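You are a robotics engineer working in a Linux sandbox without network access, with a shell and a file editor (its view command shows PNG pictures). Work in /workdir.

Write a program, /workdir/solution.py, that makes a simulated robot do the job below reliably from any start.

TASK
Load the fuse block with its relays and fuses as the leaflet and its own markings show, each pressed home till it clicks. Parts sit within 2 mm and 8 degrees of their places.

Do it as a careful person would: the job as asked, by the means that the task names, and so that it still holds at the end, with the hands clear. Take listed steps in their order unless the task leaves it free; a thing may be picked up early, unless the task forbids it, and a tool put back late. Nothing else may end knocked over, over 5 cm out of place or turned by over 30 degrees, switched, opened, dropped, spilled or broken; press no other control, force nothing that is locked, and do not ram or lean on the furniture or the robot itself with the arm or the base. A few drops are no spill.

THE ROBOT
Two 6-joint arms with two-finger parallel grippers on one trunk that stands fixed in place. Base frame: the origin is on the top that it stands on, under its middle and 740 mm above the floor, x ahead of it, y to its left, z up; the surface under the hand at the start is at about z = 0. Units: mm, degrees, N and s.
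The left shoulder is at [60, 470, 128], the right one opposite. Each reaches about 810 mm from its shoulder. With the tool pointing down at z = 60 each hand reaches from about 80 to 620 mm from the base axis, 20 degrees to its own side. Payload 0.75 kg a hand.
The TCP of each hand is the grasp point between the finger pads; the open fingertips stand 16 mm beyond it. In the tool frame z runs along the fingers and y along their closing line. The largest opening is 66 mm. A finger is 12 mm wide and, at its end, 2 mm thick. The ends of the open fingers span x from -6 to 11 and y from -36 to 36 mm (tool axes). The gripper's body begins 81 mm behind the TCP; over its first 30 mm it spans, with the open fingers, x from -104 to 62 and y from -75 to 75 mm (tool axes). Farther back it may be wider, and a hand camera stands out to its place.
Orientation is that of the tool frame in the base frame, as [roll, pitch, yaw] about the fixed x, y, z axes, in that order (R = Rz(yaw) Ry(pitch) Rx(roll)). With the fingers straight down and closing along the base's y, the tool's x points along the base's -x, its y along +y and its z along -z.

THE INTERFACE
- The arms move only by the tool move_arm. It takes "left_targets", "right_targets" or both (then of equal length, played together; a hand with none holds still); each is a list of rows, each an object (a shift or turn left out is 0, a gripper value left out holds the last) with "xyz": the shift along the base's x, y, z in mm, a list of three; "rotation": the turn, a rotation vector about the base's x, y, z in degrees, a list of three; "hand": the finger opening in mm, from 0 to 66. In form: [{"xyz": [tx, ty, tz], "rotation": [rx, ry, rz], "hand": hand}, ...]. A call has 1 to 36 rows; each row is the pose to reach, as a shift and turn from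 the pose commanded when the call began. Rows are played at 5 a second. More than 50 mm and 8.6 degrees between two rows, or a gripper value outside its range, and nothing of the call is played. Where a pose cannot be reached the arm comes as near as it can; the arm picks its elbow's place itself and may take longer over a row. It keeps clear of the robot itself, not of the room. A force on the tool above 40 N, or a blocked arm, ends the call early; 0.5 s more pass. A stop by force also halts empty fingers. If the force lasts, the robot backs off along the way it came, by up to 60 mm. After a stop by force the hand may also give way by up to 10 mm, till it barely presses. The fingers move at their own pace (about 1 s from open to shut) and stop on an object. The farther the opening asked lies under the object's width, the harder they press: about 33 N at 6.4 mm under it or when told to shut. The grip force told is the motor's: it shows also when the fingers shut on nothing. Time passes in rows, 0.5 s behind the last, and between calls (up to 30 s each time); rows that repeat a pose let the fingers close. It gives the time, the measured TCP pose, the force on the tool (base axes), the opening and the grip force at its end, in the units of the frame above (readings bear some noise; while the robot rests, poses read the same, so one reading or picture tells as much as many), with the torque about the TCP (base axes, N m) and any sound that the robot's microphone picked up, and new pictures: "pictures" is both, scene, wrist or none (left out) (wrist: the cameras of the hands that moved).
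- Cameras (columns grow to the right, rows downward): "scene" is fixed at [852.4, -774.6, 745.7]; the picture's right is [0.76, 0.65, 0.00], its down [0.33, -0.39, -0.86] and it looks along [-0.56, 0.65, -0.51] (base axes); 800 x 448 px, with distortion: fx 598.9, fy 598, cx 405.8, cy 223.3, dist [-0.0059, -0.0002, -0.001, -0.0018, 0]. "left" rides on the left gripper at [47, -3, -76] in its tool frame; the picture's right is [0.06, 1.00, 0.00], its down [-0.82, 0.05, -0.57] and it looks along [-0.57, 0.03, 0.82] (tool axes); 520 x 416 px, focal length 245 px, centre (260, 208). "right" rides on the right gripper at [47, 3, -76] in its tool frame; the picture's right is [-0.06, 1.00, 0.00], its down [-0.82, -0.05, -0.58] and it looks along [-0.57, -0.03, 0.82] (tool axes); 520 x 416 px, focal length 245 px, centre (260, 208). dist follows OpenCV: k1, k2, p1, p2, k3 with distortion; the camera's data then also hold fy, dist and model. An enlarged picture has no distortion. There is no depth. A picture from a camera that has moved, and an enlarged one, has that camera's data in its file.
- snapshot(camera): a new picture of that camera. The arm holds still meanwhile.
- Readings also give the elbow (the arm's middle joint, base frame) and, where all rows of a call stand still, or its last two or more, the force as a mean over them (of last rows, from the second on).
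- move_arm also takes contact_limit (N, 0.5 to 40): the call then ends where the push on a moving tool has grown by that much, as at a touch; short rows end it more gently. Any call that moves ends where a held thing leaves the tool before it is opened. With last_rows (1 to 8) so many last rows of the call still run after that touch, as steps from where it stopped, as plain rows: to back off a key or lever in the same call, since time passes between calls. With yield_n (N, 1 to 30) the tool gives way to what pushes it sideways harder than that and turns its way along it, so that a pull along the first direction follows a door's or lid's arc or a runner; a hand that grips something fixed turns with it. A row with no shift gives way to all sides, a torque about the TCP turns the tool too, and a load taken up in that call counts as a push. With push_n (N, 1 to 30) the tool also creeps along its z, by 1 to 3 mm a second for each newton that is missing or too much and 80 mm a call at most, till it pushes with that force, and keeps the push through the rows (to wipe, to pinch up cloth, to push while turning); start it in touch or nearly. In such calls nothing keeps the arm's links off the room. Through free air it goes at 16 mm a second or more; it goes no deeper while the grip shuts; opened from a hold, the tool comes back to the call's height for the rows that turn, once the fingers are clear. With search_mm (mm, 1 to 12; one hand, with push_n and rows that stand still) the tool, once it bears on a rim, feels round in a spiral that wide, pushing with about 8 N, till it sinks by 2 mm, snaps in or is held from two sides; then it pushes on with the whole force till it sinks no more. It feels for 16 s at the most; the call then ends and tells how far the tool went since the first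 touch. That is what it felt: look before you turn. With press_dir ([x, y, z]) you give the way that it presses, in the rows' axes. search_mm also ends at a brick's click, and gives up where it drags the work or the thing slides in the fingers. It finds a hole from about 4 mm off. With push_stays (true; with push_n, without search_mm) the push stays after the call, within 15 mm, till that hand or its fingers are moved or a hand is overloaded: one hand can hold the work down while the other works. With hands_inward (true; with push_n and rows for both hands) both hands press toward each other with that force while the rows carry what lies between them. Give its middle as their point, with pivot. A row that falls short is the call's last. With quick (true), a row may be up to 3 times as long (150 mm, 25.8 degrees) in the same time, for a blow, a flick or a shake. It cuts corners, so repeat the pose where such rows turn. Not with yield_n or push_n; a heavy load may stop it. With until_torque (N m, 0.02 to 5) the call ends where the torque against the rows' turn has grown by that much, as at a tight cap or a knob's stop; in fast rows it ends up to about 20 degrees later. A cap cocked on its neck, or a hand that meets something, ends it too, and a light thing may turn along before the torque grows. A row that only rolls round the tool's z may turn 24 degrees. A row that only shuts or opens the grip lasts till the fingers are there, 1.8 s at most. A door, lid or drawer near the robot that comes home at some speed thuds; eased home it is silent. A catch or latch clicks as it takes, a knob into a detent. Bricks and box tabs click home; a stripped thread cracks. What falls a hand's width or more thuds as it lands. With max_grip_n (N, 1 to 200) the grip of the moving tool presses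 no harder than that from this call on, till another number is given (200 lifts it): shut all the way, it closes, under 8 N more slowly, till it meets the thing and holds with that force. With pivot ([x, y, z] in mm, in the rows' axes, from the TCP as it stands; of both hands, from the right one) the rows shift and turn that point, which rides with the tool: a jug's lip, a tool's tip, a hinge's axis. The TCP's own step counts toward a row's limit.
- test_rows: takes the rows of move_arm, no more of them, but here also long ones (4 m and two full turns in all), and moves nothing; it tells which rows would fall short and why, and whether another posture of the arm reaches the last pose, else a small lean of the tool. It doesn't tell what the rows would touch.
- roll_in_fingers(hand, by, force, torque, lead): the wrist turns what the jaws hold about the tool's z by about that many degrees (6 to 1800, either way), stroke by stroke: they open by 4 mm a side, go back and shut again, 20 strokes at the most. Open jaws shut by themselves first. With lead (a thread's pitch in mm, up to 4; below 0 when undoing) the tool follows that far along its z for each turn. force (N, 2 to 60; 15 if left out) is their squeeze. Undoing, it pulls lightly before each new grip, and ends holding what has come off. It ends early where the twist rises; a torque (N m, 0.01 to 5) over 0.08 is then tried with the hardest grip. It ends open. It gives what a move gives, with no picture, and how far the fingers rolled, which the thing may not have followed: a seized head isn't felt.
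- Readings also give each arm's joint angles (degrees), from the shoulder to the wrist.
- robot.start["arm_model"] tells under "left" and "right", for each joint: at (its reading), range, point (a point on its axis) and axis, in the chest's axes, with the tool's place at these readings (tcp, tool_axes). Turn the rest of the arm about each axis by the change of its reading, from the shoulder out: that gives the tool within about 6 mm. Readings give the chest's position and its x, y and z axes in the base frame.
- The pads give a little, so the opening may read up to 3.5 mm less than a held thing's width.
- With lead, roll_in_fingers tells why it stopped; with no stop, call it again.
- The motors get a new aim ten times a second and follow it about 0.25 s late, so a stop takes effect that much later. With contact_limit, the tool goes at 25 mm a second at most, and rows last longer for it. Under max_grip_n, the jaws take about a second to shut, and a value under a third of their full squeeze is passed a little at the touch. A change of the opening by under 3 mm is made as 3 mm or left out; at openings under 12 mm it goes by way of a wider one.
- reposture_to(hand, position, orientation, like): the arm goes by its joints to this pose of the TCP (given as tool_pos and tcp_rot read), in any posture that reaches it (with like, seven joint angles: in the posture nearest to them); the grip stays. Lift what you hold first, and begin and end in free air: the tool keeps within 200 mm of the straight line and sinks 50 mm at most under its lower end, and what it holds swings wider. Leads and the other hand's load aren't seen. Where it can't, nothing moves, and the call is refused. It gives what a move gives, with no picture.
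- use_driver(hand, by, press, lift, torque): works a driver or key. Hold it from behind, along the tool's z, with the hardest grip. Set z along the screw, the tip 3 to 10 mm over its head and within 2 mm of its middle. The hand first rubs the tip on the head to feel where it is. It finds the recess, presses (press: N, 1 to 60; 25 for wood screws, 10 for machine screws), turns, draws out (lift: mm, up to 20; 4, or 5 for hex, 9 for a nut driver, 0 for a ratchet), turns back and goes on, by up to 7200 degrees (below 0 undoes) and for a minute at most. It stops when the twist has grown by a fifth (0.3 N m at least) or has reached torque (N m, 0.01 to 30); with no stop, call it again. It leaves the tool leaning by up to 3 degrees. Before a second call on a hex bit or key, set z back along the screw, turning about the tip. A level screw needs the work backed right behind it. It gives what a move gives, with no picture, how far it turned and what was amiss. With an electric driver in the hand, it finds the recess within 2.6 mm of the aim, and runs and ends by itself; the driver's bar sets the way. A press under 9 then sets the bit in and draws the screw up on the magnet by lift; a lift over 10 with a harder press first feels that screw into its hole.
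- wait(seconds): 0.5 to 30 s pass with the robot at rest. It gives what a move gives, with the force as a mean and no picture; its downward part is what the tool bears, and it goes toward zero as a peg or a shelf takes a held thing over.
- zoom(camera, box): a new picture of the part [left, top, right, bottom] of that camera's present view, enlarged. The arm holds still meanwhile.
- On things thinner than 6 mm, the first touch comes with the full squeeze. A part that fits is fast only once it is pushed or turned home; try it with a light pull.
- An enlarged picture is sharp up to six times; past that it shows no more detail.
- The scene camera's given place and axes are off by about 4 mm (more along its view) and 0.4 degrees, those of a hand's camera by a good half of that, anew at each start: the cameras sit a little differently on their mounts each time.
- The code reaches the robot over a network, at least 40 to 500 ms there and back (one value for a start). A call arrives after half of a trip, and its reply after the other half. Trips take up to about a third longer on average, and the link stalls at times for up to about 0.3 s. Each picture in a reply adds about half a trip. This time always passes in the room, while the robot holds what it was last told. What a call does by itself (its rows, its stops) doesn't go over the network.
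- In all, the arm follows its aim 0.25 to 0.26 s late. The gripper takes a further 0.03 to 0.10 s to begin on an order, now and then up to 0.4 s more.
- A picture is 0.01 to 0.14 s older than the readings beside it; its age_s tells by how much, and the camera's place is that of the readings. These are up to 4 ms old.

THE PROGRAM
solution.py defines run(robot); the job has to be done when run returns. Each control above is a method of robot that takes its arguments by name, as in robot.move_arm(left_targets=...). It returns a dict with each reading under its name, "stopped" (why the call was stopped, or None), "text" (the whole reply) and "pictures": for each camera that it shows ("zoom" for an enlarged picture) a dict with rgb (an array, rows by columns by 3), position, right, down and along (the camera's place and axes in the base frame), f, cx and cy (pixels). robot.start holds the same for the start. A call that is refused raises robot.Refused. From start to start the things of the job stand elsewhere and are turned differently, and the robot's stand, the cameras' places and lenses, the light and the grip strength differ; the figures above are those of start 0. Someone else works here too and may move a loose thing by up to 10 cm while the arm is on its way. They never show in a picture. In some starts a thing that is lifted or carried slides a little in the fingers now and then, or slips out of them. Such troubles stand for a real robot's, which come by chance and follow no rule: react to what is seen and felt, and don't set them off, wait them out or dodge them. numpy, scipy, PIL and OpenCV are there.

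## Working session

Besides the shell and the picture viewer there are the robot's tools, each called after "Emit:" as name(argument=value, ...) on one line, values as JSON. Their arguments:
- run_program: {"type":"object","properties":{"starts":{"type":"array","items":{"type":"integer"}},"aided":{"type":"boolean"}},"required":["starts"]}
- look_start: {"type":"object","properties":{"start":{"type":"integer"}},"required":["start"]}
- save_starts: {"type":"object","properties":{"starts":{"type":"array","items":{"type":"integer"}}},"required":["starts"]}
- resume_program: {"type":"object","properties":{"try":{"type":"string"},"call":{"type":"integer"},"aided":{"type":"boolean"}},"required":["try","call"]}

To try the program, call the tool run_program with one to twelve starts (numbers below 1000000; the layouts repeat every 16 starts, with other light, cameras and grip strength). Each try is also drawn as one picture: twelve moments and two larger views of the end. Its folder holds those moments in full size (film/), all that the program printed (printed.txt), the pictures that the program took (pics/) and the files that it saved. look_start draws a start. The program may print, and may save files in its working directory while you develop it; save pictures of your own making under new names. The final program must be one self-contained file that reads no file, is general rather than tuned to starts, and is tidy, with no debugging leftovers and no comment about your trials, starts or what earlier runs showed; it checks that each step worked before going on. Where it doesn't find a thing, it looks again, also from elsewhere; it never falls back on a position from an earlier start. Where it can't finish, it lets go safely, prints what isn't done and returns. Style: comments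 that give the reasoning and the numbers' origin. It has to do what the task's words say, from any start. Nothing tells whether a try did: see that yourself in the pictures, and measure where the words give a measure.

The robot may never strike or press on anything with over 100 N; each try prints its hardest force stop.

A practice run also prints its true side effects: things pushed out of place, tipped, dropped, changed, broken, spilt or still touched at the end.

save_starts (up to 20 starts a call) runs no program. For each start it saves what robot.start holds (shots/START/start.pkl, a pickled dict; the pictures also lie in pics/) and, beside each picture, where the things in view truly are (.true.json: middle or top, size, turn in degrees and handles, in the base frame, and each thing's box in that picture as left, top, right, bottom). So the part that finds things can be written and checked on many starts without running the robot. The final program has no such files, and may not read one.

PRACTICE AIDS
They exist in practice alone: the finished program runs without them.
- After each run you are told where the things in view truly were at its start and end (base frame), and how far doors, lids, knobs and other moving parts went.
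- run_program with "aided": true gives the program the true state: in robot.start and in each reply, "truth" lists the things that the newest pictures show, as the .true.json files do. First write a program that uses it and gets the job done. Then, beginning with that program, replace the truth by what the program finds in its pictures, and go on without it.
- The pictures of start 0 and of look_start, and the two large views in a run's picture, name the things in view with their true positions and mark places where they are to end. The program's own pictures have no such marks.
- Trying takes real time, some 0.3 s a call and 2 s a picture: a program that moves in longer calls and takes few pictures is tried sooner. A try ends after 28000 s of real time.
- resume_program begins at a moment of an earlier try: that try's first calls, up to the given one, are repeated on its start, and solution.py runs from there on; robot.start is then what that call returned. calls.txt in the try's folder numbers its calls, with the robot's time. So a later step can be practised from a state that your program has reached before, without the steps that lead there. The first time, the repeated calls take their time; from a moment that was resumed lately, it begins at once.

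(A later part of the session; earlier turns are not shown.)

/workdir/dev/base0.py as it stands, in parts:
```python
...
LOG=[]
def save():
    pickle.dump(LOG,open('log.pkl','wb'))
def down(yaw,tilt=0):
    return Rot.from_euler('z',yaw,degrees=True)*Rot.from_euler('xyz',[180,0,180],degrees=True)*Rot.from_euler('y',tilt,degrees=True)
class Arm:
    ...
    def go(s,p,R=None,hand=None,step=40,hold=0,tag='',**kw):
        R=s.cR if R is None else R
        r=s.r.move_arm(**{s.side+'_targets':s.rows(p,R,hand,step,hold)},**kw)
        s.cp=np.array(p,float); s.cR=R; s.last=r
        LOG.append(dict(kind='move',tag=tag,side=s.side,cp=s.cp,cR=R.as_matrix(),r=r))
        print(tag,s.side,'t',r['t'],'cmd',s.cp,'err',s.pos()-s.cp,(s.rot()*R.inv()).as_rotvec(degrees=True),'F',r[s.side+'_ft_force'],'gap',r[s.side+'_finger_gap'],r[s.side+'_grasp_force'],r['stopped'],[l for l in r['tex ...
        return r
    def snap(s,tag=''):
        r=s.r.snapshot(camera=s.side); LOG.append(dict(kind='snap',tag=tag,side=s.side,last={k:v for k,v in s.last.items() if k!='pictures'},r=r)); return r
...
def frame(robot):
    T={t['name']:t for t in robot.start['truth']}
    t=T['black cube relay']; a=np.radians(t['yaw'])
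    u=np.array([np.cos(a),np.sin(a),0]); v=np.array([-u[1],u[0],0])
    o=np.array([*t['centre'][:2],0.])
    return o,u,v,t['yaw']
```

Emit:
run_program(starts=[5,4], aided=true)

```text
start 5: the program ran to its end; ended at 26 s after 27 calls; force stops 0; side effects: none; picture: runs/005_start5/film.png
truly, at the start (base frame, mm): black cube relay middle [379.0, 118.0, 22.0], turned -97.0 degrees; grey cube relay middle [428.0, 112.0, 22.0], turned -97.0 degrees; blue cube relay middle [372.0, 64.0, 22.0], turned -97.0 degrees; brown cube relay middle [422.0, 58.0, 22.0], turned -97.0 degrees; white micro relay middle [323.0, 70.0, 22.0], turned -97.0 degrees; green micro relay middle [279.0, 129.0, 22.0], turned -97.0 degrees; black micro relay middle [329.0, 124.0, 22.0], turned -97.0 degrees; red maxi fuse middle [336.0, -380.0, 20.0], turned -97.0 degrees; orange maxi fuse middle [375.0, -385.0, 20.0], turned -97.0 degrees; yellow maxi fuse middle [329.0, -434.0, 20.0], turned -97.0 degrees; blue maxi fuse middle [369.0, -439.0, 20.0], turned -97.0 degrees; pink cartridge fuse middle [256.0, -371.0, 24.0], turned -97.0 degrees; green cartridge fuse middle [296.0, -376.0, 24.0], turned -97.0 degrees; blue cartridge fuse middle [216.0, -367.0, 24.0], turned -97.0 degrees; red cartridge fuse middle [290.0, -429.0, 24.0], turned -97.0 degrees; yellow cartridge fuse middle [210.0, -420.0, 24.0], turned -97.0 degrees
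truly, at the end (base frame, mm): black cube relay middle [379.0, 118.0, 22.0], turned -97.0 degrees; grey cube relay middle [428.0, 112.0, 22.0], turned -97.0 degrees; blue cube relay middle [372.0, 64.0, 22.0], turned -97.0 degrees; brown cube relay middle [422.0, 58.0, 22.0], turned -97.0 degrees; white micro relay middle [323.0, 70.0, 22.0], turned -97.0 degrees; green micro relay middle [279.0, 129.0, 22.0], turned -97.0 degrees; black micro relay middle [329.0, 124.0, 22.0], turned -97.0 degrees; red maxi fuse middle [336.0, -380.0, 20.0], turned -97.0 degrees; orange maxi fuse middle [375.0, -385.0, 20.0], turned -97.0 degrees; yellow maxi fuse middle [329.0, -434.0, 20.0], turned -97.0 degrees; pink cartridge fuse middle [256.0, -371.0, 24.0], turned -97.0 degrees; green cartridge fuse middle [296.0, -376.0, 24.0], turned -97.0 degrees; blue cartridge fuse middle [216.0, -367.0, 24.0], turned -97.0 degrees; red cartridge fuse middle [290.0, -429.0, 24.0], turned -97.0 degrees; yellow cartridge fuse middle [210.0, -420.0, 24.0], turned -97.0 degrees; pink cartridge fuse middle [250.0, -425.0, 24.0], turned -97.0 degrees
 left t 0.9 cmd [290.4  -0.8 300. ] err [ -2.    1.2 -62.8] [-0.7 -0.3 -0.1] F [-1.4, 2.3, -1.0] gap 66.1 0.1 None ['left hand out of reach, approached as far as the arm can: row 1 (row 1: the arm is stretched; short by 34.0 mm and 0.0 degrees)', "left joints allow a turn about the tool's z of: [230.0, -110.0]"]
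 right t 2.0 cmd [ 293.1 -352.9  300. ] err [ 2.3  0.7 -1.2] [-0.4   0.9  -0.09] F [2.8, 0.7, 3.2] gap 66.1 0.1 None ["right joints allow a turn about the tool's z of: [140.0, -200.0]"]
 left t 5.9 cmd [380. 520. 300.] err [ -1.6   0.6 -58.7] [-1.1  0.  -0. ] F [-2.9, -0.1, -2.0] gap 66.1 0.1 None ["left joints allow a turn about the tool's z of: [160.0, -180.0]"]
 right t 7.7 cmd [ 380. -520.  300.] err [-4.9  1.1 -1.1] [0.3 0.1 0.1] F [-2.2, 1.5, -3.3] gap 66.1 0.0 None ["right joints allow a turn about the tool's z of: [180.0, -160.0]"]
 right t 12.9 cmd [ 326.24 -147.55  260.  ] err [-0.74 -3.65 -2.  ] [-0.21 -0.08  0.2 ] F [-2.9, -3.6, -2.5] gap 66.1 0.0 None ["right joints allow a turn about the tool's z of: [110.0, -230.0]"]
 right t 14.8 cmd [334.78 -78.07 170.  ] err [-3.28 -1.43 -3.1 ] [-0.82 -0.5  -0.03] F [-4.6, -4.6, -1.8] gap 66.1 0.0 None ["right joints allow a turn about the tool's z of: [110.0, -230.0]"]
 right t 16.9 cmd [ 326.24 -147.55  170.  ] err [ -0.04   2.05 -12.7 ] [-1.49  0.9   0.09] F [3.6, 3.9, 1.0] gap 66.1 0.1 None ["right joints allow a turn about the tool's z of: [120.0, -220.0]"]
 right t 19.0 cmd [ 317.71 -217.03  170.  ] err [-0.41  2.53 -8.2 ] [-1.09  1.05 -0.15] F [4.1, 3.1, 1.0] gap 66.1 0.0 None ["right joints allow a turn about the tool's z of: [130.0, -210.0]"]
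 right t 23.0 cmd [ 326.24 -147.55  140.  ] err [-1.64 -0.85 -0.5 ] [ 0.09  0.69 -0.5 ] F [1.0, 1.7, 2.2] gap 66.1 0.1 None ["right joints allow a turn about the tool's z of: [200.0, -140.0]"]
 right t 25.1 cmd [326.24 -67.55 140.  ] err [-3.24 -2.25 -4.3 ] [-0.1   0.82 -0.2 ] F [-3.1, -4.8, -2.3] gap 66.1 0.0 None ["right joints allow a turn about the tool's z of: [200.0, -140.0]"]

start 4: the program ran to its end; ended at 30 s after 27 calls; force stops 0; side effects: none; picture: runs/005_start4/film.png
truly, at the start (base frame, mm): black cube relay middle [205.0, 229.0, 22.0], turned -83.0 degrees; grey cube relay middle [255.0, 234.0, 22.0], turned -83.0 degrees; blue cube relay middle [211.0, 175.0, 22.0], turned -83.0 degrees; brown cube relay middle [261.0, 181.0, 22.0], turned -83.0 degrees; white micro relay middle [162.0, 169.0, 22.0], turned -83.0 degrees; green micro relay middle [106.0, 217.0, 22.0], turned -83.0 degrees; black micro relay middle [155.0, 223.0, 22.0], turned -83.0 degrees; red maxi fuse middle [277.0, -267.0, 20.0], turned -83.0 degrees; orange maxi fuse middle [317.0, -262.0, 20.0], turned -83.0 degrees; yellow maxi fuse middle [283.0, -320.0, 20.0], turned -83.0 degrees; blue maxi fuse middle [323.0, -316.0, 20.0], turned -83.0 degrees; pink cartridge fuse middle [197.0, -276.0, 24.0], turned -83.0 degrees; green cartridge fuse middle [237.0, -271.0, 24.0], turned -83.0 degrees; blue cartridge fuse middle [158.0, -280.0, 24.0], turned -83.0 degrees; red cartridge fuse middle [243.0, -325.0, 24.0], turned -83.0 degrees; yellow cartridge fuse middle [164.0, -334.0, 24.0], turned -83.0 degrees
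truly, at the end (base frame, mm): black cube relay middle [205.0, 229.0, 22.0], turned -83.0 degrees; grey cube relay middle [255.0, 234.0, 22.0], turned -83.0 degrees; blue cube relay middle [211.0, 175.0, 22.0], turned -83.0 degrees; brown cube relay middle [261.0, 181.0, 22.0], turned -83.0 degrees; white micro relay middle [162.0, 169.0, 22.0], turned -83.0 degrees; green micro relay middle [106.0, 217.0, 22.0], turned -83.0 degrees; black micro relay middle [155.0, 223.0, 22.0], turned -83.0 degrees; red maxi fuse middle [277.0, -267.0, 20.0], turned -83.0 degrees; orange maxi fuse middle [317.0, -262.0, 20.0], turned -83.0 degrees; yellow maxi fuse middle [283.0, -320.0, 20.0], turned -83.0 degrees; blue maxi fuse middle [323.0, -316.0, 20.0], turned -83.0 degrees; pink cartridge fuse middle [197.0, -276.0, 24.0], turned -83.0 degrees; green cartridge fuse middle [237.0, -271.0, 24.0], turned -83.0 degrees; blue cartridge fuse middle [158.0, -280.0, 24.0], turned -83.0 degrees; red cartridge fuse middle [243.0, -325.0, 24.0], turned -83.0 degrees; yellow cartridge fuse middle [164.0, -334.0, 24.0], turned -83.0 degrees
 left t 1.2 cmd [349.   64.2 300. ] err [ -0.1   0.2 -28.2] [-0.5 -0.4  0. ] F [-1.5, 0.6, -0.1] gap 65.9 0.0 None ['left hand out of reach, approached as far as the arm can: row 2 (row 2: joint 5 at its end (1 is at the shoulder); short by 33.0 mm and 0.0 degrees)', "left joints allow a turn about the tool's z of: [230.0, -120.0]"]
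 right t 2.5 cmd [ 358.2 -216.5  300. ] err [-1.4 -1.3  0.5] [ 0.2 -0.3 -0. ] F [-2.9, -3.1, -2.8] gap 65.9 0.2 None ["right joints allow a turn about the tool's z of: [130.0, -210.0]"]
 left t 6.0 cmd [380. 520. 300.] err [ -3.9   0.5 -30.9] [-0.9   0.8  -0.19] F [-1.8, 0.5, -2.4] gap 65.9 0.1 None ["left joints allow a turn about the tool's z of: [160.0, -180.0]"]
 right t 8.5 cmd [ 380. -520.  300.] err [-0.8  1.8 -0.8] [ 0.6  0.6 -0. ] F [-0.5, -0.4, -0.6] gap 65.9 0.0 None ["right joints allow a turn about the tool's z of: [180.0, -160.0]"]
 right t 15.4 cmd [218.05 -41.42 260.  ] err [ 4.15 -1.68  0.4 ] [ 0.16 -0.48  0.1 ] F [-1.9, -4.3, -1.7] gap 65.9 0.0 None ["right joints allow a turn about the tool's z of: [110.0, -230.0]"]
 right t 17.5 cmd [209.52  28.05 170.  ] err [ 0.48 -1.25 -1.1 ] [-0.18 -0.83  0.2 ] F [-2.7, -7.1, -2.3] gap 65.9 0.1 None ["right joints allow a turn about the tool's z of: [110.0, -240.0]"]
 right t 19.9 cmd [218.05 -41.42 170.  ] err [  2.25   0.92 -12.5 ] [-1.84  0.39 -0.04] F [2.8, 5.0, 0.7] gap 65.9 0.0 None ["right joints allow a turn about the tool's z of: [110.0, -230.0]"]
 right t 22.4 cmd [ 226.58 -110.9   170.  ] err [ 3.52  2.4  -8.4 ] [-1.37  0.44 -0.11] F [2.6, 3.3, 0.8] gap 65.9 0.1 None ["right joints allow a turn about the tool's z of: [120.0, -220.0]"]
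 right t 26.8 cmd [218.05 -41.42 140.  ] err [ 1.25 -0.58  6.  ] [ 0.17  1.13 -0.3 ] F [-0.6, -0.3, 0.4] gap 65.9 0.0 None ["right joints allow a turn about the tool's z of: [200.0, -140.0]"]
 right t 29.3 cmd [218.05  38.58 140.  ] err [ 1.05 -4.78  1.3 ] [-0.15  1.19  0.1 ] F [-1.9, -7.3, -1.3] gap 65.9 0.1 None ["right joints allow a turn about the tool's z of: [200.0, -150.0]"]
```

```bash
cd /workdir; cat > dev/world.py <<'E'
import json,numpy as np
# tray layout in a frame at the black cube relay (u along text, v text-up), fitted over 16 starts
def truth(s): return json.load(open(f'/workdir/shots/{s}/pics/000_scene.true.json'))['things']
def fit2(A,B):
    ca,cb=A.mean(0),B.mean(0); H=(A-ca).T@(B-cb); a=np.arctan2(H[0,1]-H[1,0],H[0,0]+H[1,1])
    R=np.array([[np.cos(a),-np.sin(a)],[np.sin(a),np.cos(a)]]); return a,cb-R@ca,R
def layout():
    obs=[]
    for s in range(16):
        T=truth(s); o=np.array(T[0]['centre'][:2]); a=np.radians(T[0]['yaw']); R=np.array([[np.cos(a),-np.sin(a)],[np.sin(a),np.cos(a)]])
        d={}
        for t in T:
            q=R.T@(np.array(t['centre'][:2])-o); n=t['name']
            if n.startswith('pink'): n+=' 2' if q[0]>528 else ' 1'
            d[n]=(np.array(t['centre'][:2]),q)
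        obs.append(d)
    names=sorted({n for d in obs for n in d}); M={n:np.mean([d[n][1] for d in obs if n in d],0) for n in names}
    for it in range(10):
        acc={n:[] for n in names}; P=[]
        for d in obs:
            a,t,R=fit2(np.array([M[n] for n in d]),np.array([d[n][0] for n in d])); P.append((a,t))
            for n in d: acc[n].append(R.T@(d[n][0]-t))
        M={n:np.mean(acc[n],0) for n in names}
    return M,P
if __name__=='__main__':
    M,P=layout()
    for n,m in M.items(): print(n,m.round(2))
    for s,(a,t) in enumerate(P): print(s,np.degrees(a).round(2),t.round(1))
E
python3 dev/world.py
cat > tmp/ortho.py <<'E'
import sys; sys.path.insert(0,'dev')
from world import *
import pickle,cv2
M,P=layout()
def ortho(p,s,z,u0,u1,v0,v1,k):
    a,t=P[s]; u=np.array([np.cos(a),np.sin(a),0]); v=np.array([-u[1],u[0],0])
    U,V=np.meshgrid(np.arange(u0,u1,1/k),np.arange(v1,v0,-1/k))
    X=U[...,None]*u+V[...,None]*v+[t[0],t[1],z]-p['position']
    Z=X@p['along']; return cv2.remap(p['rgb'],(p['cx']+p['f']*(X@p['right'])/Z).astype('f4'),(p['cy']+p['f']*(X@p['down'])/Z).astype('f4'),cv2.INTER_LINEAR)
ims=[]
for s in (5,4):
    L=pickle.load(open(f'runs/005_start{s}/log.pkl','rb'))
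    Z=[l['r']['pictures']['zoom'] for l in L if l['kind']=='szoom']
    ims.append(ortho(Z[0],s,35,-40,600,-160,110,2.4))
cv2.imwrite('tmp/a.png',np.vstack(ims)[:,:,::-1])
E
python3 tmp/ortho.py
```

```text
black cube relay [-0.01 -0.01]
black micro relay [  0.07 -50.04]
blue cartridge fuse [ 499.93 -105.05]
blue cube relay [ 5.402e+01 -5.000e-02]
blue maxi fuse [554.16  54.96]
brown cube relay [54.11 50.04]
green cartridge fuse [500.09 -25.07]
green micro relay [ 1.0000e-01 -1.0005e+02]
grey cube relay [2.000e-02 4.989e+01]
orange maxi fuse [499.99  54.96]
pink cartridge fuse 1 [500.03 -65.06]
pink cartridge fuse 2 [553.87 -65.08]
red cartridge fuse [553.92 -25.17]
red maxi fuse [500.13  15.05]
white micro relay [ 54.15 -50.07]
yellow cartridge fuse [ 554.02 -105.1 ]
yellow maxi fuse [554.03  14.88]
0 88.63 [ 126.8 -293.5]
1 86.85 [ 117.2 -259.6]
2 -89.19 [202.1 227.1]
3 85.29 [ 112.6 -300.4]
4 -83.46 [205.2 228.5]
5 -96.65 [378.6 117.9]
6 -94.86 [381.2 127.9]
7 -91.61 [364.9 157.7]
8 -84.36 [174.8 245. ]
9 89.6 [ 130.8 -277.3]
10 -83.99 [174.4 207.4]
11 -84.37 [199.7 247. ]
12 -87.59 [195.9 228.1]
13 -87.93 [340.  159.3]
14 -95.9 [224.7 202.2]
15 93.43 [ 139.  -254.1]
```

View /workdir/tmp/a.png

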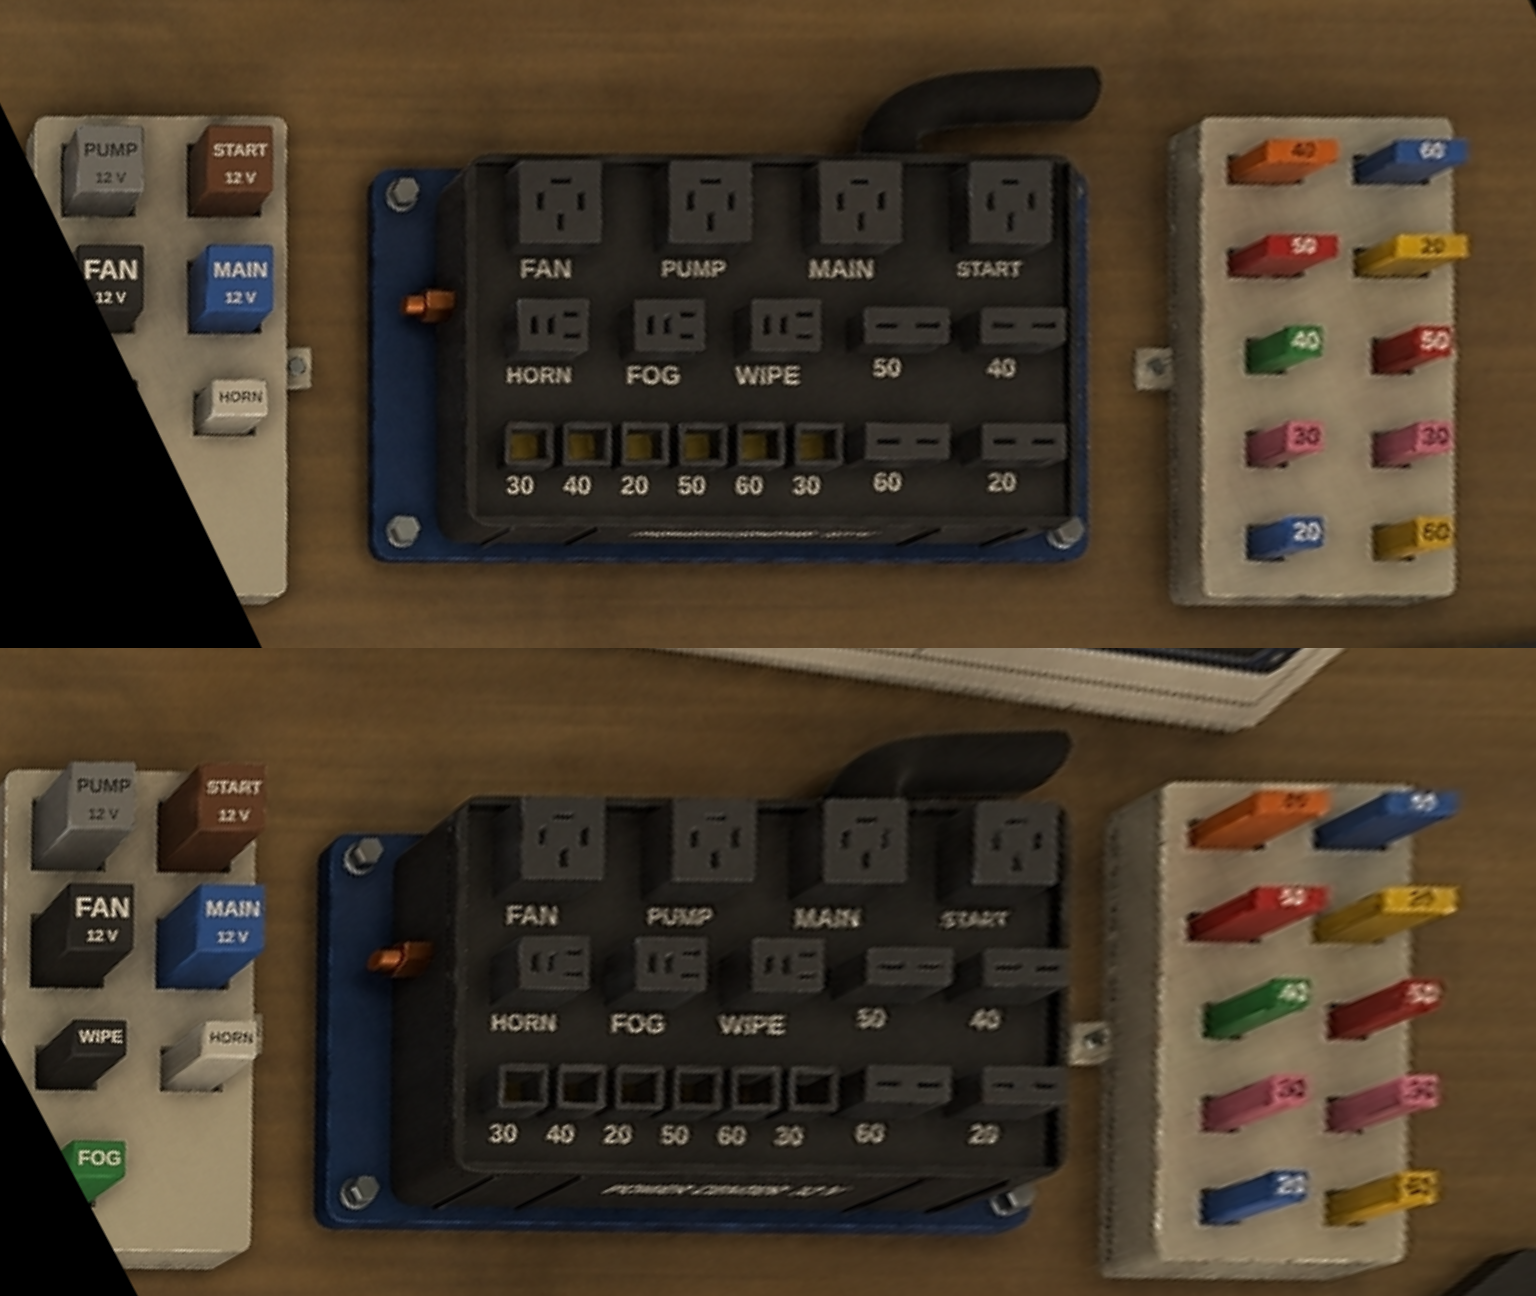

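```bash
cd /workdir; cat > tmp/ba.py <<'E'
import sys; sys.path.insert(0,'dev')
from world import *
import pickle,cv2
from scipy.spatial.transform import Rotation as Rot
from scipy.optimize import least_squares
np.set_printoptions(precision=2,suppress=True,linewidth=200)
M,P=layout()
def tow(p,s):
    a,t=P[s]; Rw=Rot.from_euler('z',a).as_matrix()
    return dict(C=Rw.T@(p['position']-[t[0],t[1],0]),R=np.array([p['right'],p['down'],p['along']])@Rw,f=p['f'],c=np.array([p['cx'],p['cy']]),g=cv2.cvtColor(p['rgb'],cv2.COLOR_RGB2GRAY).astype('f4'),rgb=p['rgb'])
def proj(c,X):
    d=(X-c['C'])@c['R'].T; return d[...,:2]/d[...,2:]*c['f']+c['c']
def ortho(c,z,u0,u1,v0,v1,k,key='g'):
    U,V=np.meshgrid(u0+np.arange(round((u1-u0)*k)+1)/k,v1-np.arange(round((v1-v0)*k)+1)/k)
    q=proj(c,np.dstack([U,V,U*0+z])).astype('f4'); return cv2.remap(c[key],q[...,0],q[...,1],cv2.INTER_CUBIC)
def hit(c,q,z):
    d=np.array([*(q-c['c'])/c['f'],1])@c['R']; return c['C']+d*(z-c['C'][2])/d[2]
cams=[]; grp=0
for run,s in (('005_start5',5),('005_start4',4),('004_start14',14)):
    L=pickle.load(open(f'runs/{run}/log.pkl','rb')); g0=grp; grp+=1
    for l in L:
        if l['kind']=='szoom': c=tow(l['r']['pictures']['zoom'],s); c['grp']=g0; c['w']=0; cams.append(c)
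        if l['kind']=='snap': grp+=1; c=tow(l['r']['pictures'][l['side']],s); c['grp']=grp-1; c['w']=1; cams.append(c)
        if l['kind']=='zoom': c=tow(l['r']['pictures']['zoom'],s); c['grp']=grp-1; c['w']=1; cams.append(c)
from PIL import Image
g0=grp; grp+=1
for k in range(6,11):
    p=json.load(open(f'runs/003_start14/pics/{k:03d}_zoom.json')); p={a:np.array(b) if isinstance(b,list) else b for a,b in p.items()}; p['rgb']=np.array(Image.open(f'runs/003_start14/pics/{k:03d}_zoom.png').convert('RGB'))
    c=tow(p,14); c['grp']=g0; c['w']=0; cams.append(c)
ref=cams[0]
lab=[('FAN',546,269,13),('PUMP',693,269,15),('MAIN',841,269,15),('START',989,269,15),('HORN',539,375,15),('FOG',653,375,13),('WIPE',768,375,15),('50',887,368,8),('40',1001,368,8)]+[(n,x,485,8) for n,x in zip('30 40 20 50 60 30'.split(),(520,577,634,691,749,806))]+[('60',887,482,8),('20',1001,482,8)]
LM=[dict(n='L'+n,px=(x,y),h=(w,5.5),z=37) for n,x,y,w in lab]
LM+=[dict(n='cube',px=(x,201),h=(14,14),z=48) for x in (561,711,861,1010)]+[dict(n='micro',px=(x,323),h=(13,9),z=48) for x in (553,669,786)]+[dict(n='maxi',px=p,h=(16,5),z=48) for p in ((907,325),(1023,325),(908,441),(1024,441))]+[dict(n='cart',px=(x,443),h=(10,9),z=48) for x in (529,587,645,703,761,819)]
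for l in LM:
    l['q']=proj(ref,np.array([-40+l['px'][0]/2.4,110-l['px'][1]/2.4,35.])); l['X']=hit(ref,l['q'],l['z'])
# coarse init
k=1.5
T=ortho(ref,37,165,400,-100,45,k); T=np.clip(T-70,0,60)
done={}
for i,c in enumerate(cams):
    if c['grp'] in done:
        c['C'],c['R']=done[c['grp']]; continue
    c['C0'],c['R0']=c['C'].copy(),c['R'].copy()
    best=None
    for dz in (-12,-6,0,6,12):
      for da in (-4,-2,0,2,4):
        cc=dict(c); Rz=Rot.from_euler('z',da,degrees=True).as_matrix(); cc['R']=c['R']@Rz.T; cc['C']=c['C']+[0,0,dz]
        I=np.clip(ortho(cc,37,125,440,-140,85,k)-70,0,60); r=cv2.matchTemplate(cv2.GaussianBlur(I,(0,0),1.5),cv2.GaussianBlur(T,(0,0),1.5),cv2.TM_CCOEFF_NORMED); _,m,_,(x,y)=cv2.minMaxLoc(r)
        if best is None or m>best[0]: best=(m,cc['R'],cc['C']-[x/k-40,40-y/k,0])
    print(i,c['grp'],round(best[0],2),best[2]-c['C']); c['R'],c['C']=best[1:]; done[c['grp']]=(c['C'],c['R'])
pickle.dump((cams,LM),open('tmp/ba0.pkl','wb'))
E
python3 tmp/ba.py
```

```text
0 0 1.0 [0. 0. 0.]
5 1 0.93 [  0.67 -21.33   0.  ]
6 2 0.82 [  0.67 -14.67   6.  ]
8 3 0.86 [ -2.67 -15.33   6.  ]
10 4 0.8 [ -6.67 -15.33   6.  ]
12 5 0.8 [  2. -22.   6.]
14 6 0.59 [  3.33 -18.67   0.  ]
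16 7 0.94 [8.   1.33 0.  ]
21 8 0.72 [ 8.   -3.33  0.  ]
22 9 0.8 [ 6. -4.  0.]
24 10 0.81 [ 5.33 -4.    0.  ]
26 11 0.79 [ 5.33 -3.33  0.  ]
28 12 0.74 [ 6.67 -4.    0.  ]
30 13 0.55 [ 7.33 -6.    0.  ]
32 15 0.95 [  4.67 -23.33   0.  ]
33 16 0.49 [  8.67 -13.33  -6.  ]
34 17 0.74 [ -2.   -19.33  12.  ]
35 18 0.84 [  3.33 -10.67   0.  ]
37 19 0.77 [ 3.33 -9.33  0.  ]
38 20 0.75 [  4.67 -20.67   6.  ]
39 21 0.57 [  4.67 -19.33   6.  ]
40 22 0.49 [  4.67 -19.33   6.  ]
41 23 0.98 [-1.33 -2.   -6.  ]
```

```bash
cd /workdir; cat > tmp/ba2.py <<'E'
exec(open('tmp/ba.py').read().split("cams=[]")[0])
cams,LM=pickle.load(open('tmp/ba0.pkl','rb'))
ref=cams[0]
# part tops
tops={'cube':(40,(13,13)),'micro':(40,(10.5,7)),'maxi':(36,(13,3.7)),'cartridge':(37,(6,5))}
for n,m in M.items():
    z,h=tops[n.split()[1]]; LM.append(dict(n='P'+n,X=np.array([*np.round(m),z],float),h=h,fix=True))
def patch(c,X,h,m,k): return ortho(c,X[2],X[0]-h[0]-m,X[0]+h[0]+m,X[1]-h[1]-m,X[1]+h[1]+m,k)
def inside(c,X,h):
    q=proj(c,X+np.array([[a*h[0],b*h[1],0] for a in(-1,1) for b in(-1,1)])); H,W=c['g'].shape
    return (q>2).all() and (q[:,0]<W-3).all() and (q[:,1]<H-3).all()
def res(c,X): return c['f']/np.linalg.norm(X-c['C'])*(c['C'][2]-X[2])/np.linalg.norm(X-c['C'])
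K=5
for l in LM:
    cand=[(res(c,l['X']),i) for i,c in enumerate(cams) if c['grp']==0 and inside(c,l['X'],l['h'])]
    if not cand or l.get('fix'): l['ref']=None; continue
    l['ref']=max(cand)[1]; l['q']=proj(cams[l['ref']],l['X'])
LM=[l for l in LM if l['ref'] is not None]
G=sorted({c['grp'] for c in cams})
for it,m in enumerate((5,4,3,2,1.5,1.5)):
    obs=[]
    for j,l in enumerate(LM):
        r=cams[l['ref']]; Xr=hit(r,l['q'],l['X'][2]); T=patch(r,Xr,l['h'],0,K); obs.append((l['ref'],j,l['q']))
        for i,c in enumerate(cams):
            if c['grp']==0 or not inside(c,l['X'],l['h']) or res(c,l['X'])<0.9: continue
            I=patch(c,l['X'],l['h'],m,K); R=cv2.matchTemplate(I,T,cv2.TM_CCOEFF_NORMED); _,s,_,(x,y)=cv2.minMaxLoc(R)
            if s<(0.85 if l['n'][0]=='L' else 0.65) or x in(0,R.shape[1]-1) or y in(0,R.shape[0]-1): continue
            x+=.5*(R[y,x-1]-R[y,x+1])/(R[y,x-1]-2*s+R[y,x+1]); y0=y; xi=int(round(x)); y+=.5*(R[y-1,xi]-R[y+1,xi])/(R[y-1,xi]-2*R[y,xi]+R[y+1,xi])
            obs.append((i,j,proj(c,l['X']+[x/K-m,m-y/K,0])))
    ci=np.array([o[0] for o in obs]); lj=np.array([o[1] for o in obs]); Q=np.array([o[2] for o in obs]); gi=np.array([G.index(cams[i]['grp']) for i in ci])
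    first={g:[c for c in cams if c['grp']==g][0] for g in G}
    C0=np.array([first[g]['C'] for g in G]); R0=np.array([first[g]['R'] for g in G]); X0=np.array([l['X'] for l in LM])
    f=np.array([cams[i]['f'] for i in ci]); cc=np.array([cams[i]['c'] for i in ci]); isl=np.array([l['n'][0]=='L' for l in LM])
    def un(x):
        a=x[:6*len(G)].reshape(-1,6); return C0+a[:,:3],Rot.from_rotvec(a[:,3:]/300).as_matrix()@R0,X0+x[6*len(G):].reshape(-1,3)
    def fun(x):
        C,R,X=un(x); d=np.einsum('nij,nj->ni',R[gi],X[lj]-C[gi]); e=(d[:,:2]/d[:,2:]*f[:,None]+cc-Q)*d[:,2:]/f[:,None]
        pri=[(C[G.index(g)]-first[g]['C0'])*(0.03 if first[g]['w']==0 else 0.003) for g in G]
        return np.concatenate([e.ravel(),np.ravel(pri),(X[isl,2]-X[isl,2].mean()),x*0.001])
    sol=least_squares(fun,np.zeros(6*len(G)+3*len(LM)),loss='soft_l1',f_scale=0.15,max_nfev=25)
    C,R,X=un(sol.x)
    for c in cams: c['C'],c['R']=C[G.index(c['grp'])],R[G.index(c['grp'])]
    for l,x in zip(LM,X): l['X']=x
    e=fun(sol.x)[:2*len(obs)]; print(it,len(obs),np.median(abs(e)),np.bincount(gi))
for j,l in enumerate(LM): print(l['n'],l['X'],(lj==j).sum())
for g in G: print(g,first[g]['C']-first[g]['C0'],Rot.from_matrix(first[g]['R'].T@first[g]['R0']).as_rotvec(degrees=True))
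pickle.dump((cams,LM),open('tmp/ba1.pkl','wb'))
E
time python3 tmp/ba2.py
```

```text
0 399 0.05096254153367952 [34  0 15 20 17 13 14 42  0 21 31 24 18 15  0  0  5 25 15  7  4  2 77]
1 411 0.04593415791528321 [34  0 15 22 17 15 15 42  0 21 31 26 18 16  0  0  6 25 15  8  5  3 77]
2 413 0.045334939194271076 [34  0 15 22 17 14 15 42  0 21 32 26 19 16  0  0  6 25 16  8  5  3 77]
3 417 0.045315745724442996 [34  0 15 22 17 16 15 42  0 21 31 26 21 16  0  0  6 26 16  8  5  3 77]
4 418 0.04625959234025647 [34  0 15 22 17 16 15 42  0 21 31 25 20 18  0  0  6 26 17  8  5  3 77]
5 419 0.046183287125054415 [34  0 15 22 17 16 15 42  0 21 31 26 20 18  0  0  6 26 17  8  5  3 77]
LFAN [182.65  -3.36  45.69] 8
LPUMP [243.25  -3.38  45.68] 14
LMAIN [304.23  -3.42  45.68] 14
LSTART [365.23  -3.42  45.71] 6
LHORN [179.61 -47.15  45.68] 10
LFOG [226.59 -47.12  45.66] 15
LWIPE [273.97 -47.15  45.64] 19
L50 [323.01 -44.29  45.67] 18
L40 [369.95 -44.31  45.7 ] 9
L30 [171.62 -92.56  45.7 ] 11
L40 [195.11 -92.58  45.71] 16
L20 [218.59 -92.56  45.69] 17
L50 [242.09 -92.57  45.68] 18
L60 [265.97 -92.56  45.66] 20
L30 [289.42 -92.56  45.69] 19
L60 [322.77 -91.34  45.7 ] 13
L20 [369.71 -91.32  45.68] 9
cube [183.12  19.75  57.43] 9
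cube [244.1   19.69  57.46] 18
cube [304.99  19.62  57.45] 19
cube [365.5   19.64  57.44] 6
micro [179.65 -29.91  57.41] 13
micro [226.79 -29.9   57.43] 26
micro [274.2  -29.97  57.42] 20
maxi [323.1  -30.81  57.53] 17
maxi [370.06 -30.95  57.85] 11
maxi [323.33 -77.93  57.67] 17
maxi [370.49 -77.96  57.57] 13
cart [174.03 -76.05  48.54] 1
cart [198.73 -75.7   46.81] 2
cart [222.35 -74.56  46.44] 6
cart [245.41 -76.08  48.57] 1
cart [269.21 -76.09  48.58] 1
cart [290.25 -77.4   52.95] 3
0 [-1.2  -3.05 -0.09] [ 0.39 -0.03 -0.03]
1 [ 0. -0.  0.] [ 0. -0. -0.]
2 [ 3.16  0.49 12.57] [-4.14  1.58  0.33]
3 [ 1.64 -2.31 12.48] [-3.67  2.31 -0.31]
4 [-1.79 -2.72 11.57] [-3.61  2.42 -0.6 ]
5 [ 0.17 -8.27  7.31] [-4.08  1.42 -1.03]
6 [ 2.48 -6.15  8.6 ] [-4.32  1.03 -0.72]
7 [9.4  2.81 1.5 ] [-0.24 -0.25  0.37]
8 [ 0. -0.  0.] [-0.  0.  0.]
9 [-1.96 -4.23  5.46] [-0.02 -1.04  0.91]
10 [-3.21 -5.14  5.67] [-0.04 -1.05  1.12]
11 [-4.56 -5.34  6.31] [-0.11 -1.11  1.19]
12 [-3.95 -7.26  7.94] [ 0.18 -1.5   1.01]
13 [-1.98 -7.49  7.75] [ 0.27 -1.23  0.84]
15 [ 0. -0.  0.] [0. 0. 0.]
16 [ 0. -0. -0.] [ 0. -0. -2.]
17 [-1.94 -0.83 13.33] [-4.09  1.   -1.03]
18 [-1.73 -0.27 12.59] [-4.2  -0.1  -2.28]
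19 [-2.22 -0.45 12.81] [-4.02 -0.17 -2.51]
20 [-1.62 -8.98  9.86] [-4.66 -0.18 -2.27]
21 [-2.27 -9.05 10.21] [-4.62 -0.49 -2.56]
22 [-1.63 -8.73 10.19] [-4.73 -0.19 -2.5 ]
23 [-3.81  0.93 -3.49] [-0.05  0.27  0.11]
real	0m11.767s
user	0m16.335s
sys	0m0.413s
```

```bash
cd /workdir; cat > tmp/o2.py <<'E'
exec(open('tmp/ba.py').read().split("cams=[]")[0])
cams,LM=pickle.load(open('tmp/ba1.pkl','rb'))
def comp(z,u0,u1,v0,v1,k,ids):
    U,V=np.meshgrid(u0+np.arange(round((u1-u0)*k)+1)/k,v1-np.arange(round((v1-v0)*k)+1)/k); X=np.dstack([U,V,U*0+z])
    S=[]
    for i in ids:
        c=cams[i]; q=proj(c,X); H,W=c['g'].shape
        m=(q[...,0]>1)&(q[...,0]<W-2)&(q[...,1]>1)&(q[...,1]<H-2)
        I=cv2.remap(c['g'],q[...,0].astype('f4'),q[...,1].astype('f4'),cv2.INTER_CUBIC); I=I/np.median(I[m])*70; I[~m]=np.nan; S.append(I)
    return np.nan_to_num(np.nanmedian(S,0))
for i,c in enumerate(cams):
    if c['f']>400: print(i,c['grp'],c['C'],round(c['f']/np.linalg.norm(c['C']-[275,-30,50]),2))
ids=[1,2,7,9,11,13,23,25,27,29,36,42,43]
k=6
A=comp(57.45,155,395,-105,45,k,ids)
A=np.clip(A*1.9,0,255).astype('u1'); A=cv2.cvtColor(A,cv2.COLOR_GRAY2BGR)
for u in range(160,395,10): cv2.putText(A,str(u),(int((u-155)*k)-10,12),0,.35,(0,255,255)); cv2.line(A,(int((u-155)*k),14),(int((u-155)*k),22),(0,255,255))
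for v in range(-100,45,10): cv2.putText(A,str(v),(0,int((45-v)*k)+4),0,.35,(0,255,255)); cv2.line(A,(26,int((45-v)*k)),(34,int((45-v)*k)),(0,255,255))
cv2.imwrite('tmp/a.png',A)
E
python3 tmp/o2.py 2>/dev/null
```

```text
0 0 [-187.1  -300.22  808.41] 0.96
1 0 [-187.1  -300.22  808.41] 3.0
2 0 [-187.1  -300.22  808.41] 3.18
3 0 [-187.1  -300.22  808.41] 2.66
4 0 [-187.1  -300.22  808.41] 3.52
7 2 [201.47 -43.07 267.37] 2.13
9 3 [265.36 -41.26 257.88] 2.35
11 4 [331.86 -42.27 261.27] 2.24
13 5 [318.14 -32.53 222.71] 2.75
15 6 [242.33 -40.73 220.7 ] 2.81
16 7 [-359.2  -385.03  585.8 ] 0.96
17 7 [-359.2  -385.03  585.8 ] 2.96
18 7 [-359.2  -385.03  585.8 ] 3.27
19 7 [-359.2  -385.03  585.8 ] 2.5
20 7 [-359.2  -385.03  585.8 ] 3.49
23 9 [196.8  -41.77 261.36] 2.17
25 10 [261.69 -38.18 250.87] 2.43
27 11 [329.41 -36.43 255.91] 2.3
29 12 [314.4  -24.37 229.84] 2.66
31 13 [240.34 -15.29 225.55] 2.73
36 18 [267.33 -97.4  197.19] 3.02
41 23 [ 661.69 -439.07  881.41] 1.46
42 23 [ 661.69 -439.07  881.41] 2.74
43 23 [ 661.69 -439.07  881.41] 2.73
44 23 [ 661.69 -439.07  881.41] 2.43
45 23 [ 661.69 -439.07  881.41] 1.67
```

View /workdir/tmp/a.png

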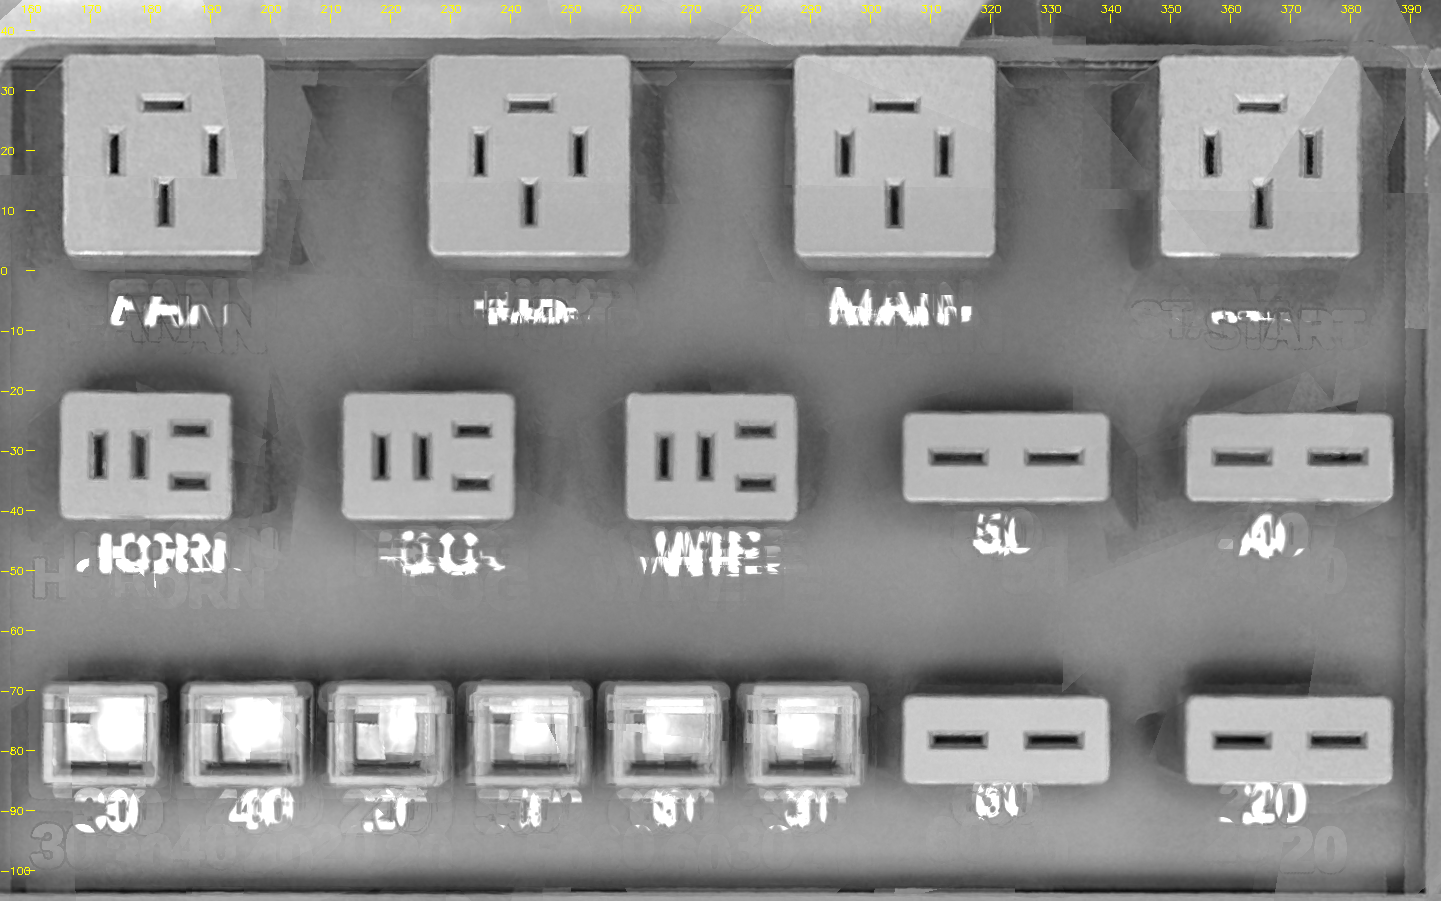

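```bash
cd /workdir; sed -i "s/if not cand or l.get('fix'): l\['ref'\]=None; continue/if not cand: l['ref']=None; continue/; s/X=np.array(\[\*np.round(m),z\],float),h=h/X=np.array([*np.round(m),z],float)+[1,1,0],h=(h[0]+1,h[1]+1)/; s/(5,4,3,2,1.5,1.5)/(9,7,5,3,2,1.5,1.5)/" tmp/ba2.py; sed -i "s/^ref=cams\[0\]/ref=cams[0]\nfor l in LM:\n    if l['n']=='cart': l['X']=hit(ref,l['q'],53)/" tmp/ba2.py; python3 tmp/ba2.py | grep -E "^(P|cart|cube|LFAN|0 |7 |23 )"
cat > tmp/o3.py <<'E'
exec(open('tmp/o2.py').read().split("for i,c in")[0])
zl=np.mean([l['X'][2] for l in LM if l['n'][0]=='L']); print(zl)
ids=[1,2,7,9,11,13,23,25,27,29,36,42,43]
cv2.imwrite('tmp/a.png',np.vstack([np.clip(comp(zl+dz,155,305,-92,-64,8,ids)*1.5,0,255) for dz in (6,7,8,9,10)]))
E
python3 tmp/o3.py 2>/dev/null
```

```text
0 445 0.05088679034674578 [51  0 15 20 17 14 14 53  0 21 31 26 19 15  0  0  5 25 15  7  4  2 91]
LFAN [175.05 -16.18  69.58] 8
cube [175.62   6.12  80.89] 9
cube [234.43   5.79  80.94] 18
cube [293.17   5.46  80.92] 19
cube [351.57   5.21  80.93] 6
cart [175.07 -80.92  54.15] 1
cart [198.59 -81.03  54.18] 1
cart [222.11 -81.14  54.2 ] 1
cart [222.06 -81.97  87.9 ] 3
cart [243.64 -81.73  88.86] 7
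cart [292.7  -81.46  54.24] 1
Pblack cube relay [ -3.17 -13.05  75.54] 3
Pblack micro relay [ -3.47 -60.68  75.47] 4
Pblue cartridge fuse [ 472.43 -115.22   72.48] 3
Pblue cube relay [ 48.27 -13.26  75.48] 3
Pblue maxi fuse [558.36  53.01  37.85] 1
Pbrown cube relay [48.61 34.49 75.48] 2
Pgreen cartridge fuse [473.24 -38.82  72.55] 4
Pgreen micro relay [  -3.77 -108.38   75.37] 3
Pgrey cube relay [-2.36 35.55 73.62] 1
Porange maxi fuse [504.45  53.24  37.8 ] 1
Ppink cartridge fuse 1 [472.75 -77.12  72.51] 4
Ppink cartridge fuse 2 [525.94 -71.44  68.91] 2
Pred cartridge fuse [524.62 -39.16  72.68] 3
Pred maxi fuse [487.86   7.08  55.62] 3
Pwhite micro relay [ 47.91 -60.97  75.52] 4
Pyellow cartridge fuse [ 557.01 -106.73   38.24] 1
Pyellow maxi fuse [558.02  13.05  37.7 ] 1
0 [ 2.17 -4.23 -4.17] [ 0.43 -0.1  -0.28]
7 [19.31  5.83  5.96] [-0.22 -0.27  0.11]
23 [-29.74   2.09  -9.27] [-0.09  0.31 -0.14]
69.57504305868156
```

View /workdir/tmp/a.png

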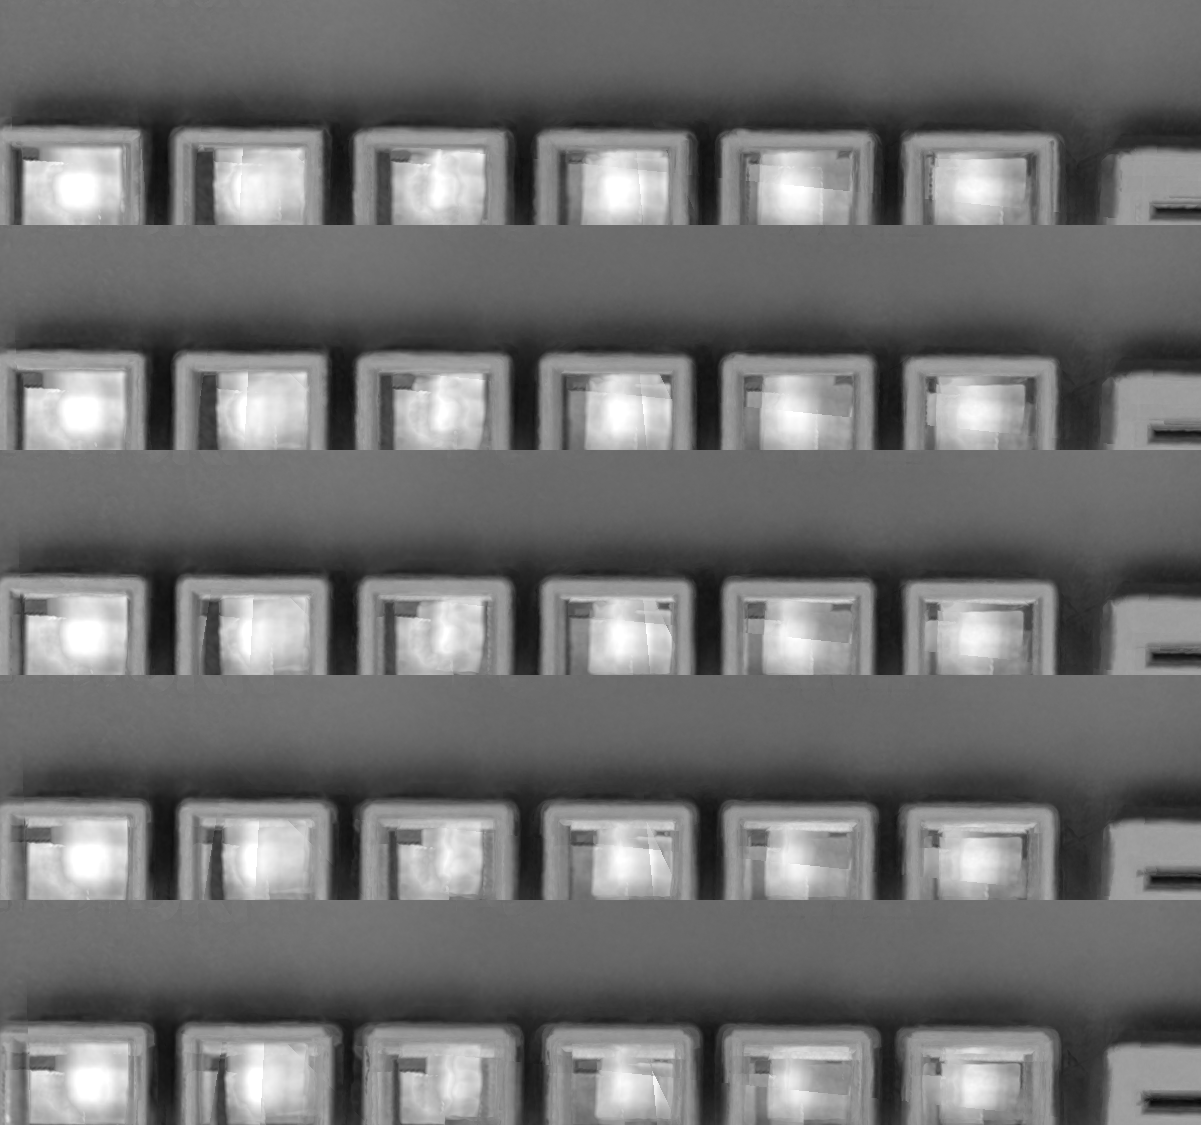

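```bash
cd /workdir; sed -i "s/^        print(tag,s.side/        if tag!='q': print(tag,s.side/" dev/base0.py; cat dev/base0.py - > solution.py <<'E'
def run(robot):
    o,u,v,yaw=frame(robot)
    c=o+277*u-30*v
    LOG.append(dict(kind='start',r=robot.start))
    L,R=Arm(robot,'left'),Arm(robot,'right')
    L.go([300,400,230],down(0))
    y0=(yaw+90+90)%180-90
    p=c+[0,0,100]
    R.go(p+[0,0,120],down(y0+90),hand=24); R.go(p,hold=1); R.snap()
    for k in range(3):
        r=robot.wait(seconds=1); print(r['t'],r['right_tool_pos'],r['right_tcp_rot'],r['right_ft_force'])
    for ax,amp in ((0,8),(1,6),(2,14)):
        e=np.eye(3)[ax]
        seq=list(np.arange(1,amp+1,1))+list(np.arange(amp-1,-amp-1,-1))+list(np.arange(-amp+1,1,1))
        for k,d in enumerate(seq):
            R.go(p+e*d,tag='q')
            if k%5==0: R.snap()
    rng=np.random.default_rng(0)
    for k in range(60):
        R.go(p+rng.uniform(-15,15,3),Rot.from_rotvec(rng.uniform(-4,4,3),degrees=True)*down(y0+90),tag='q')
        if k%5==0: R.snap()
    save()
E
```

```text
(no output)
```

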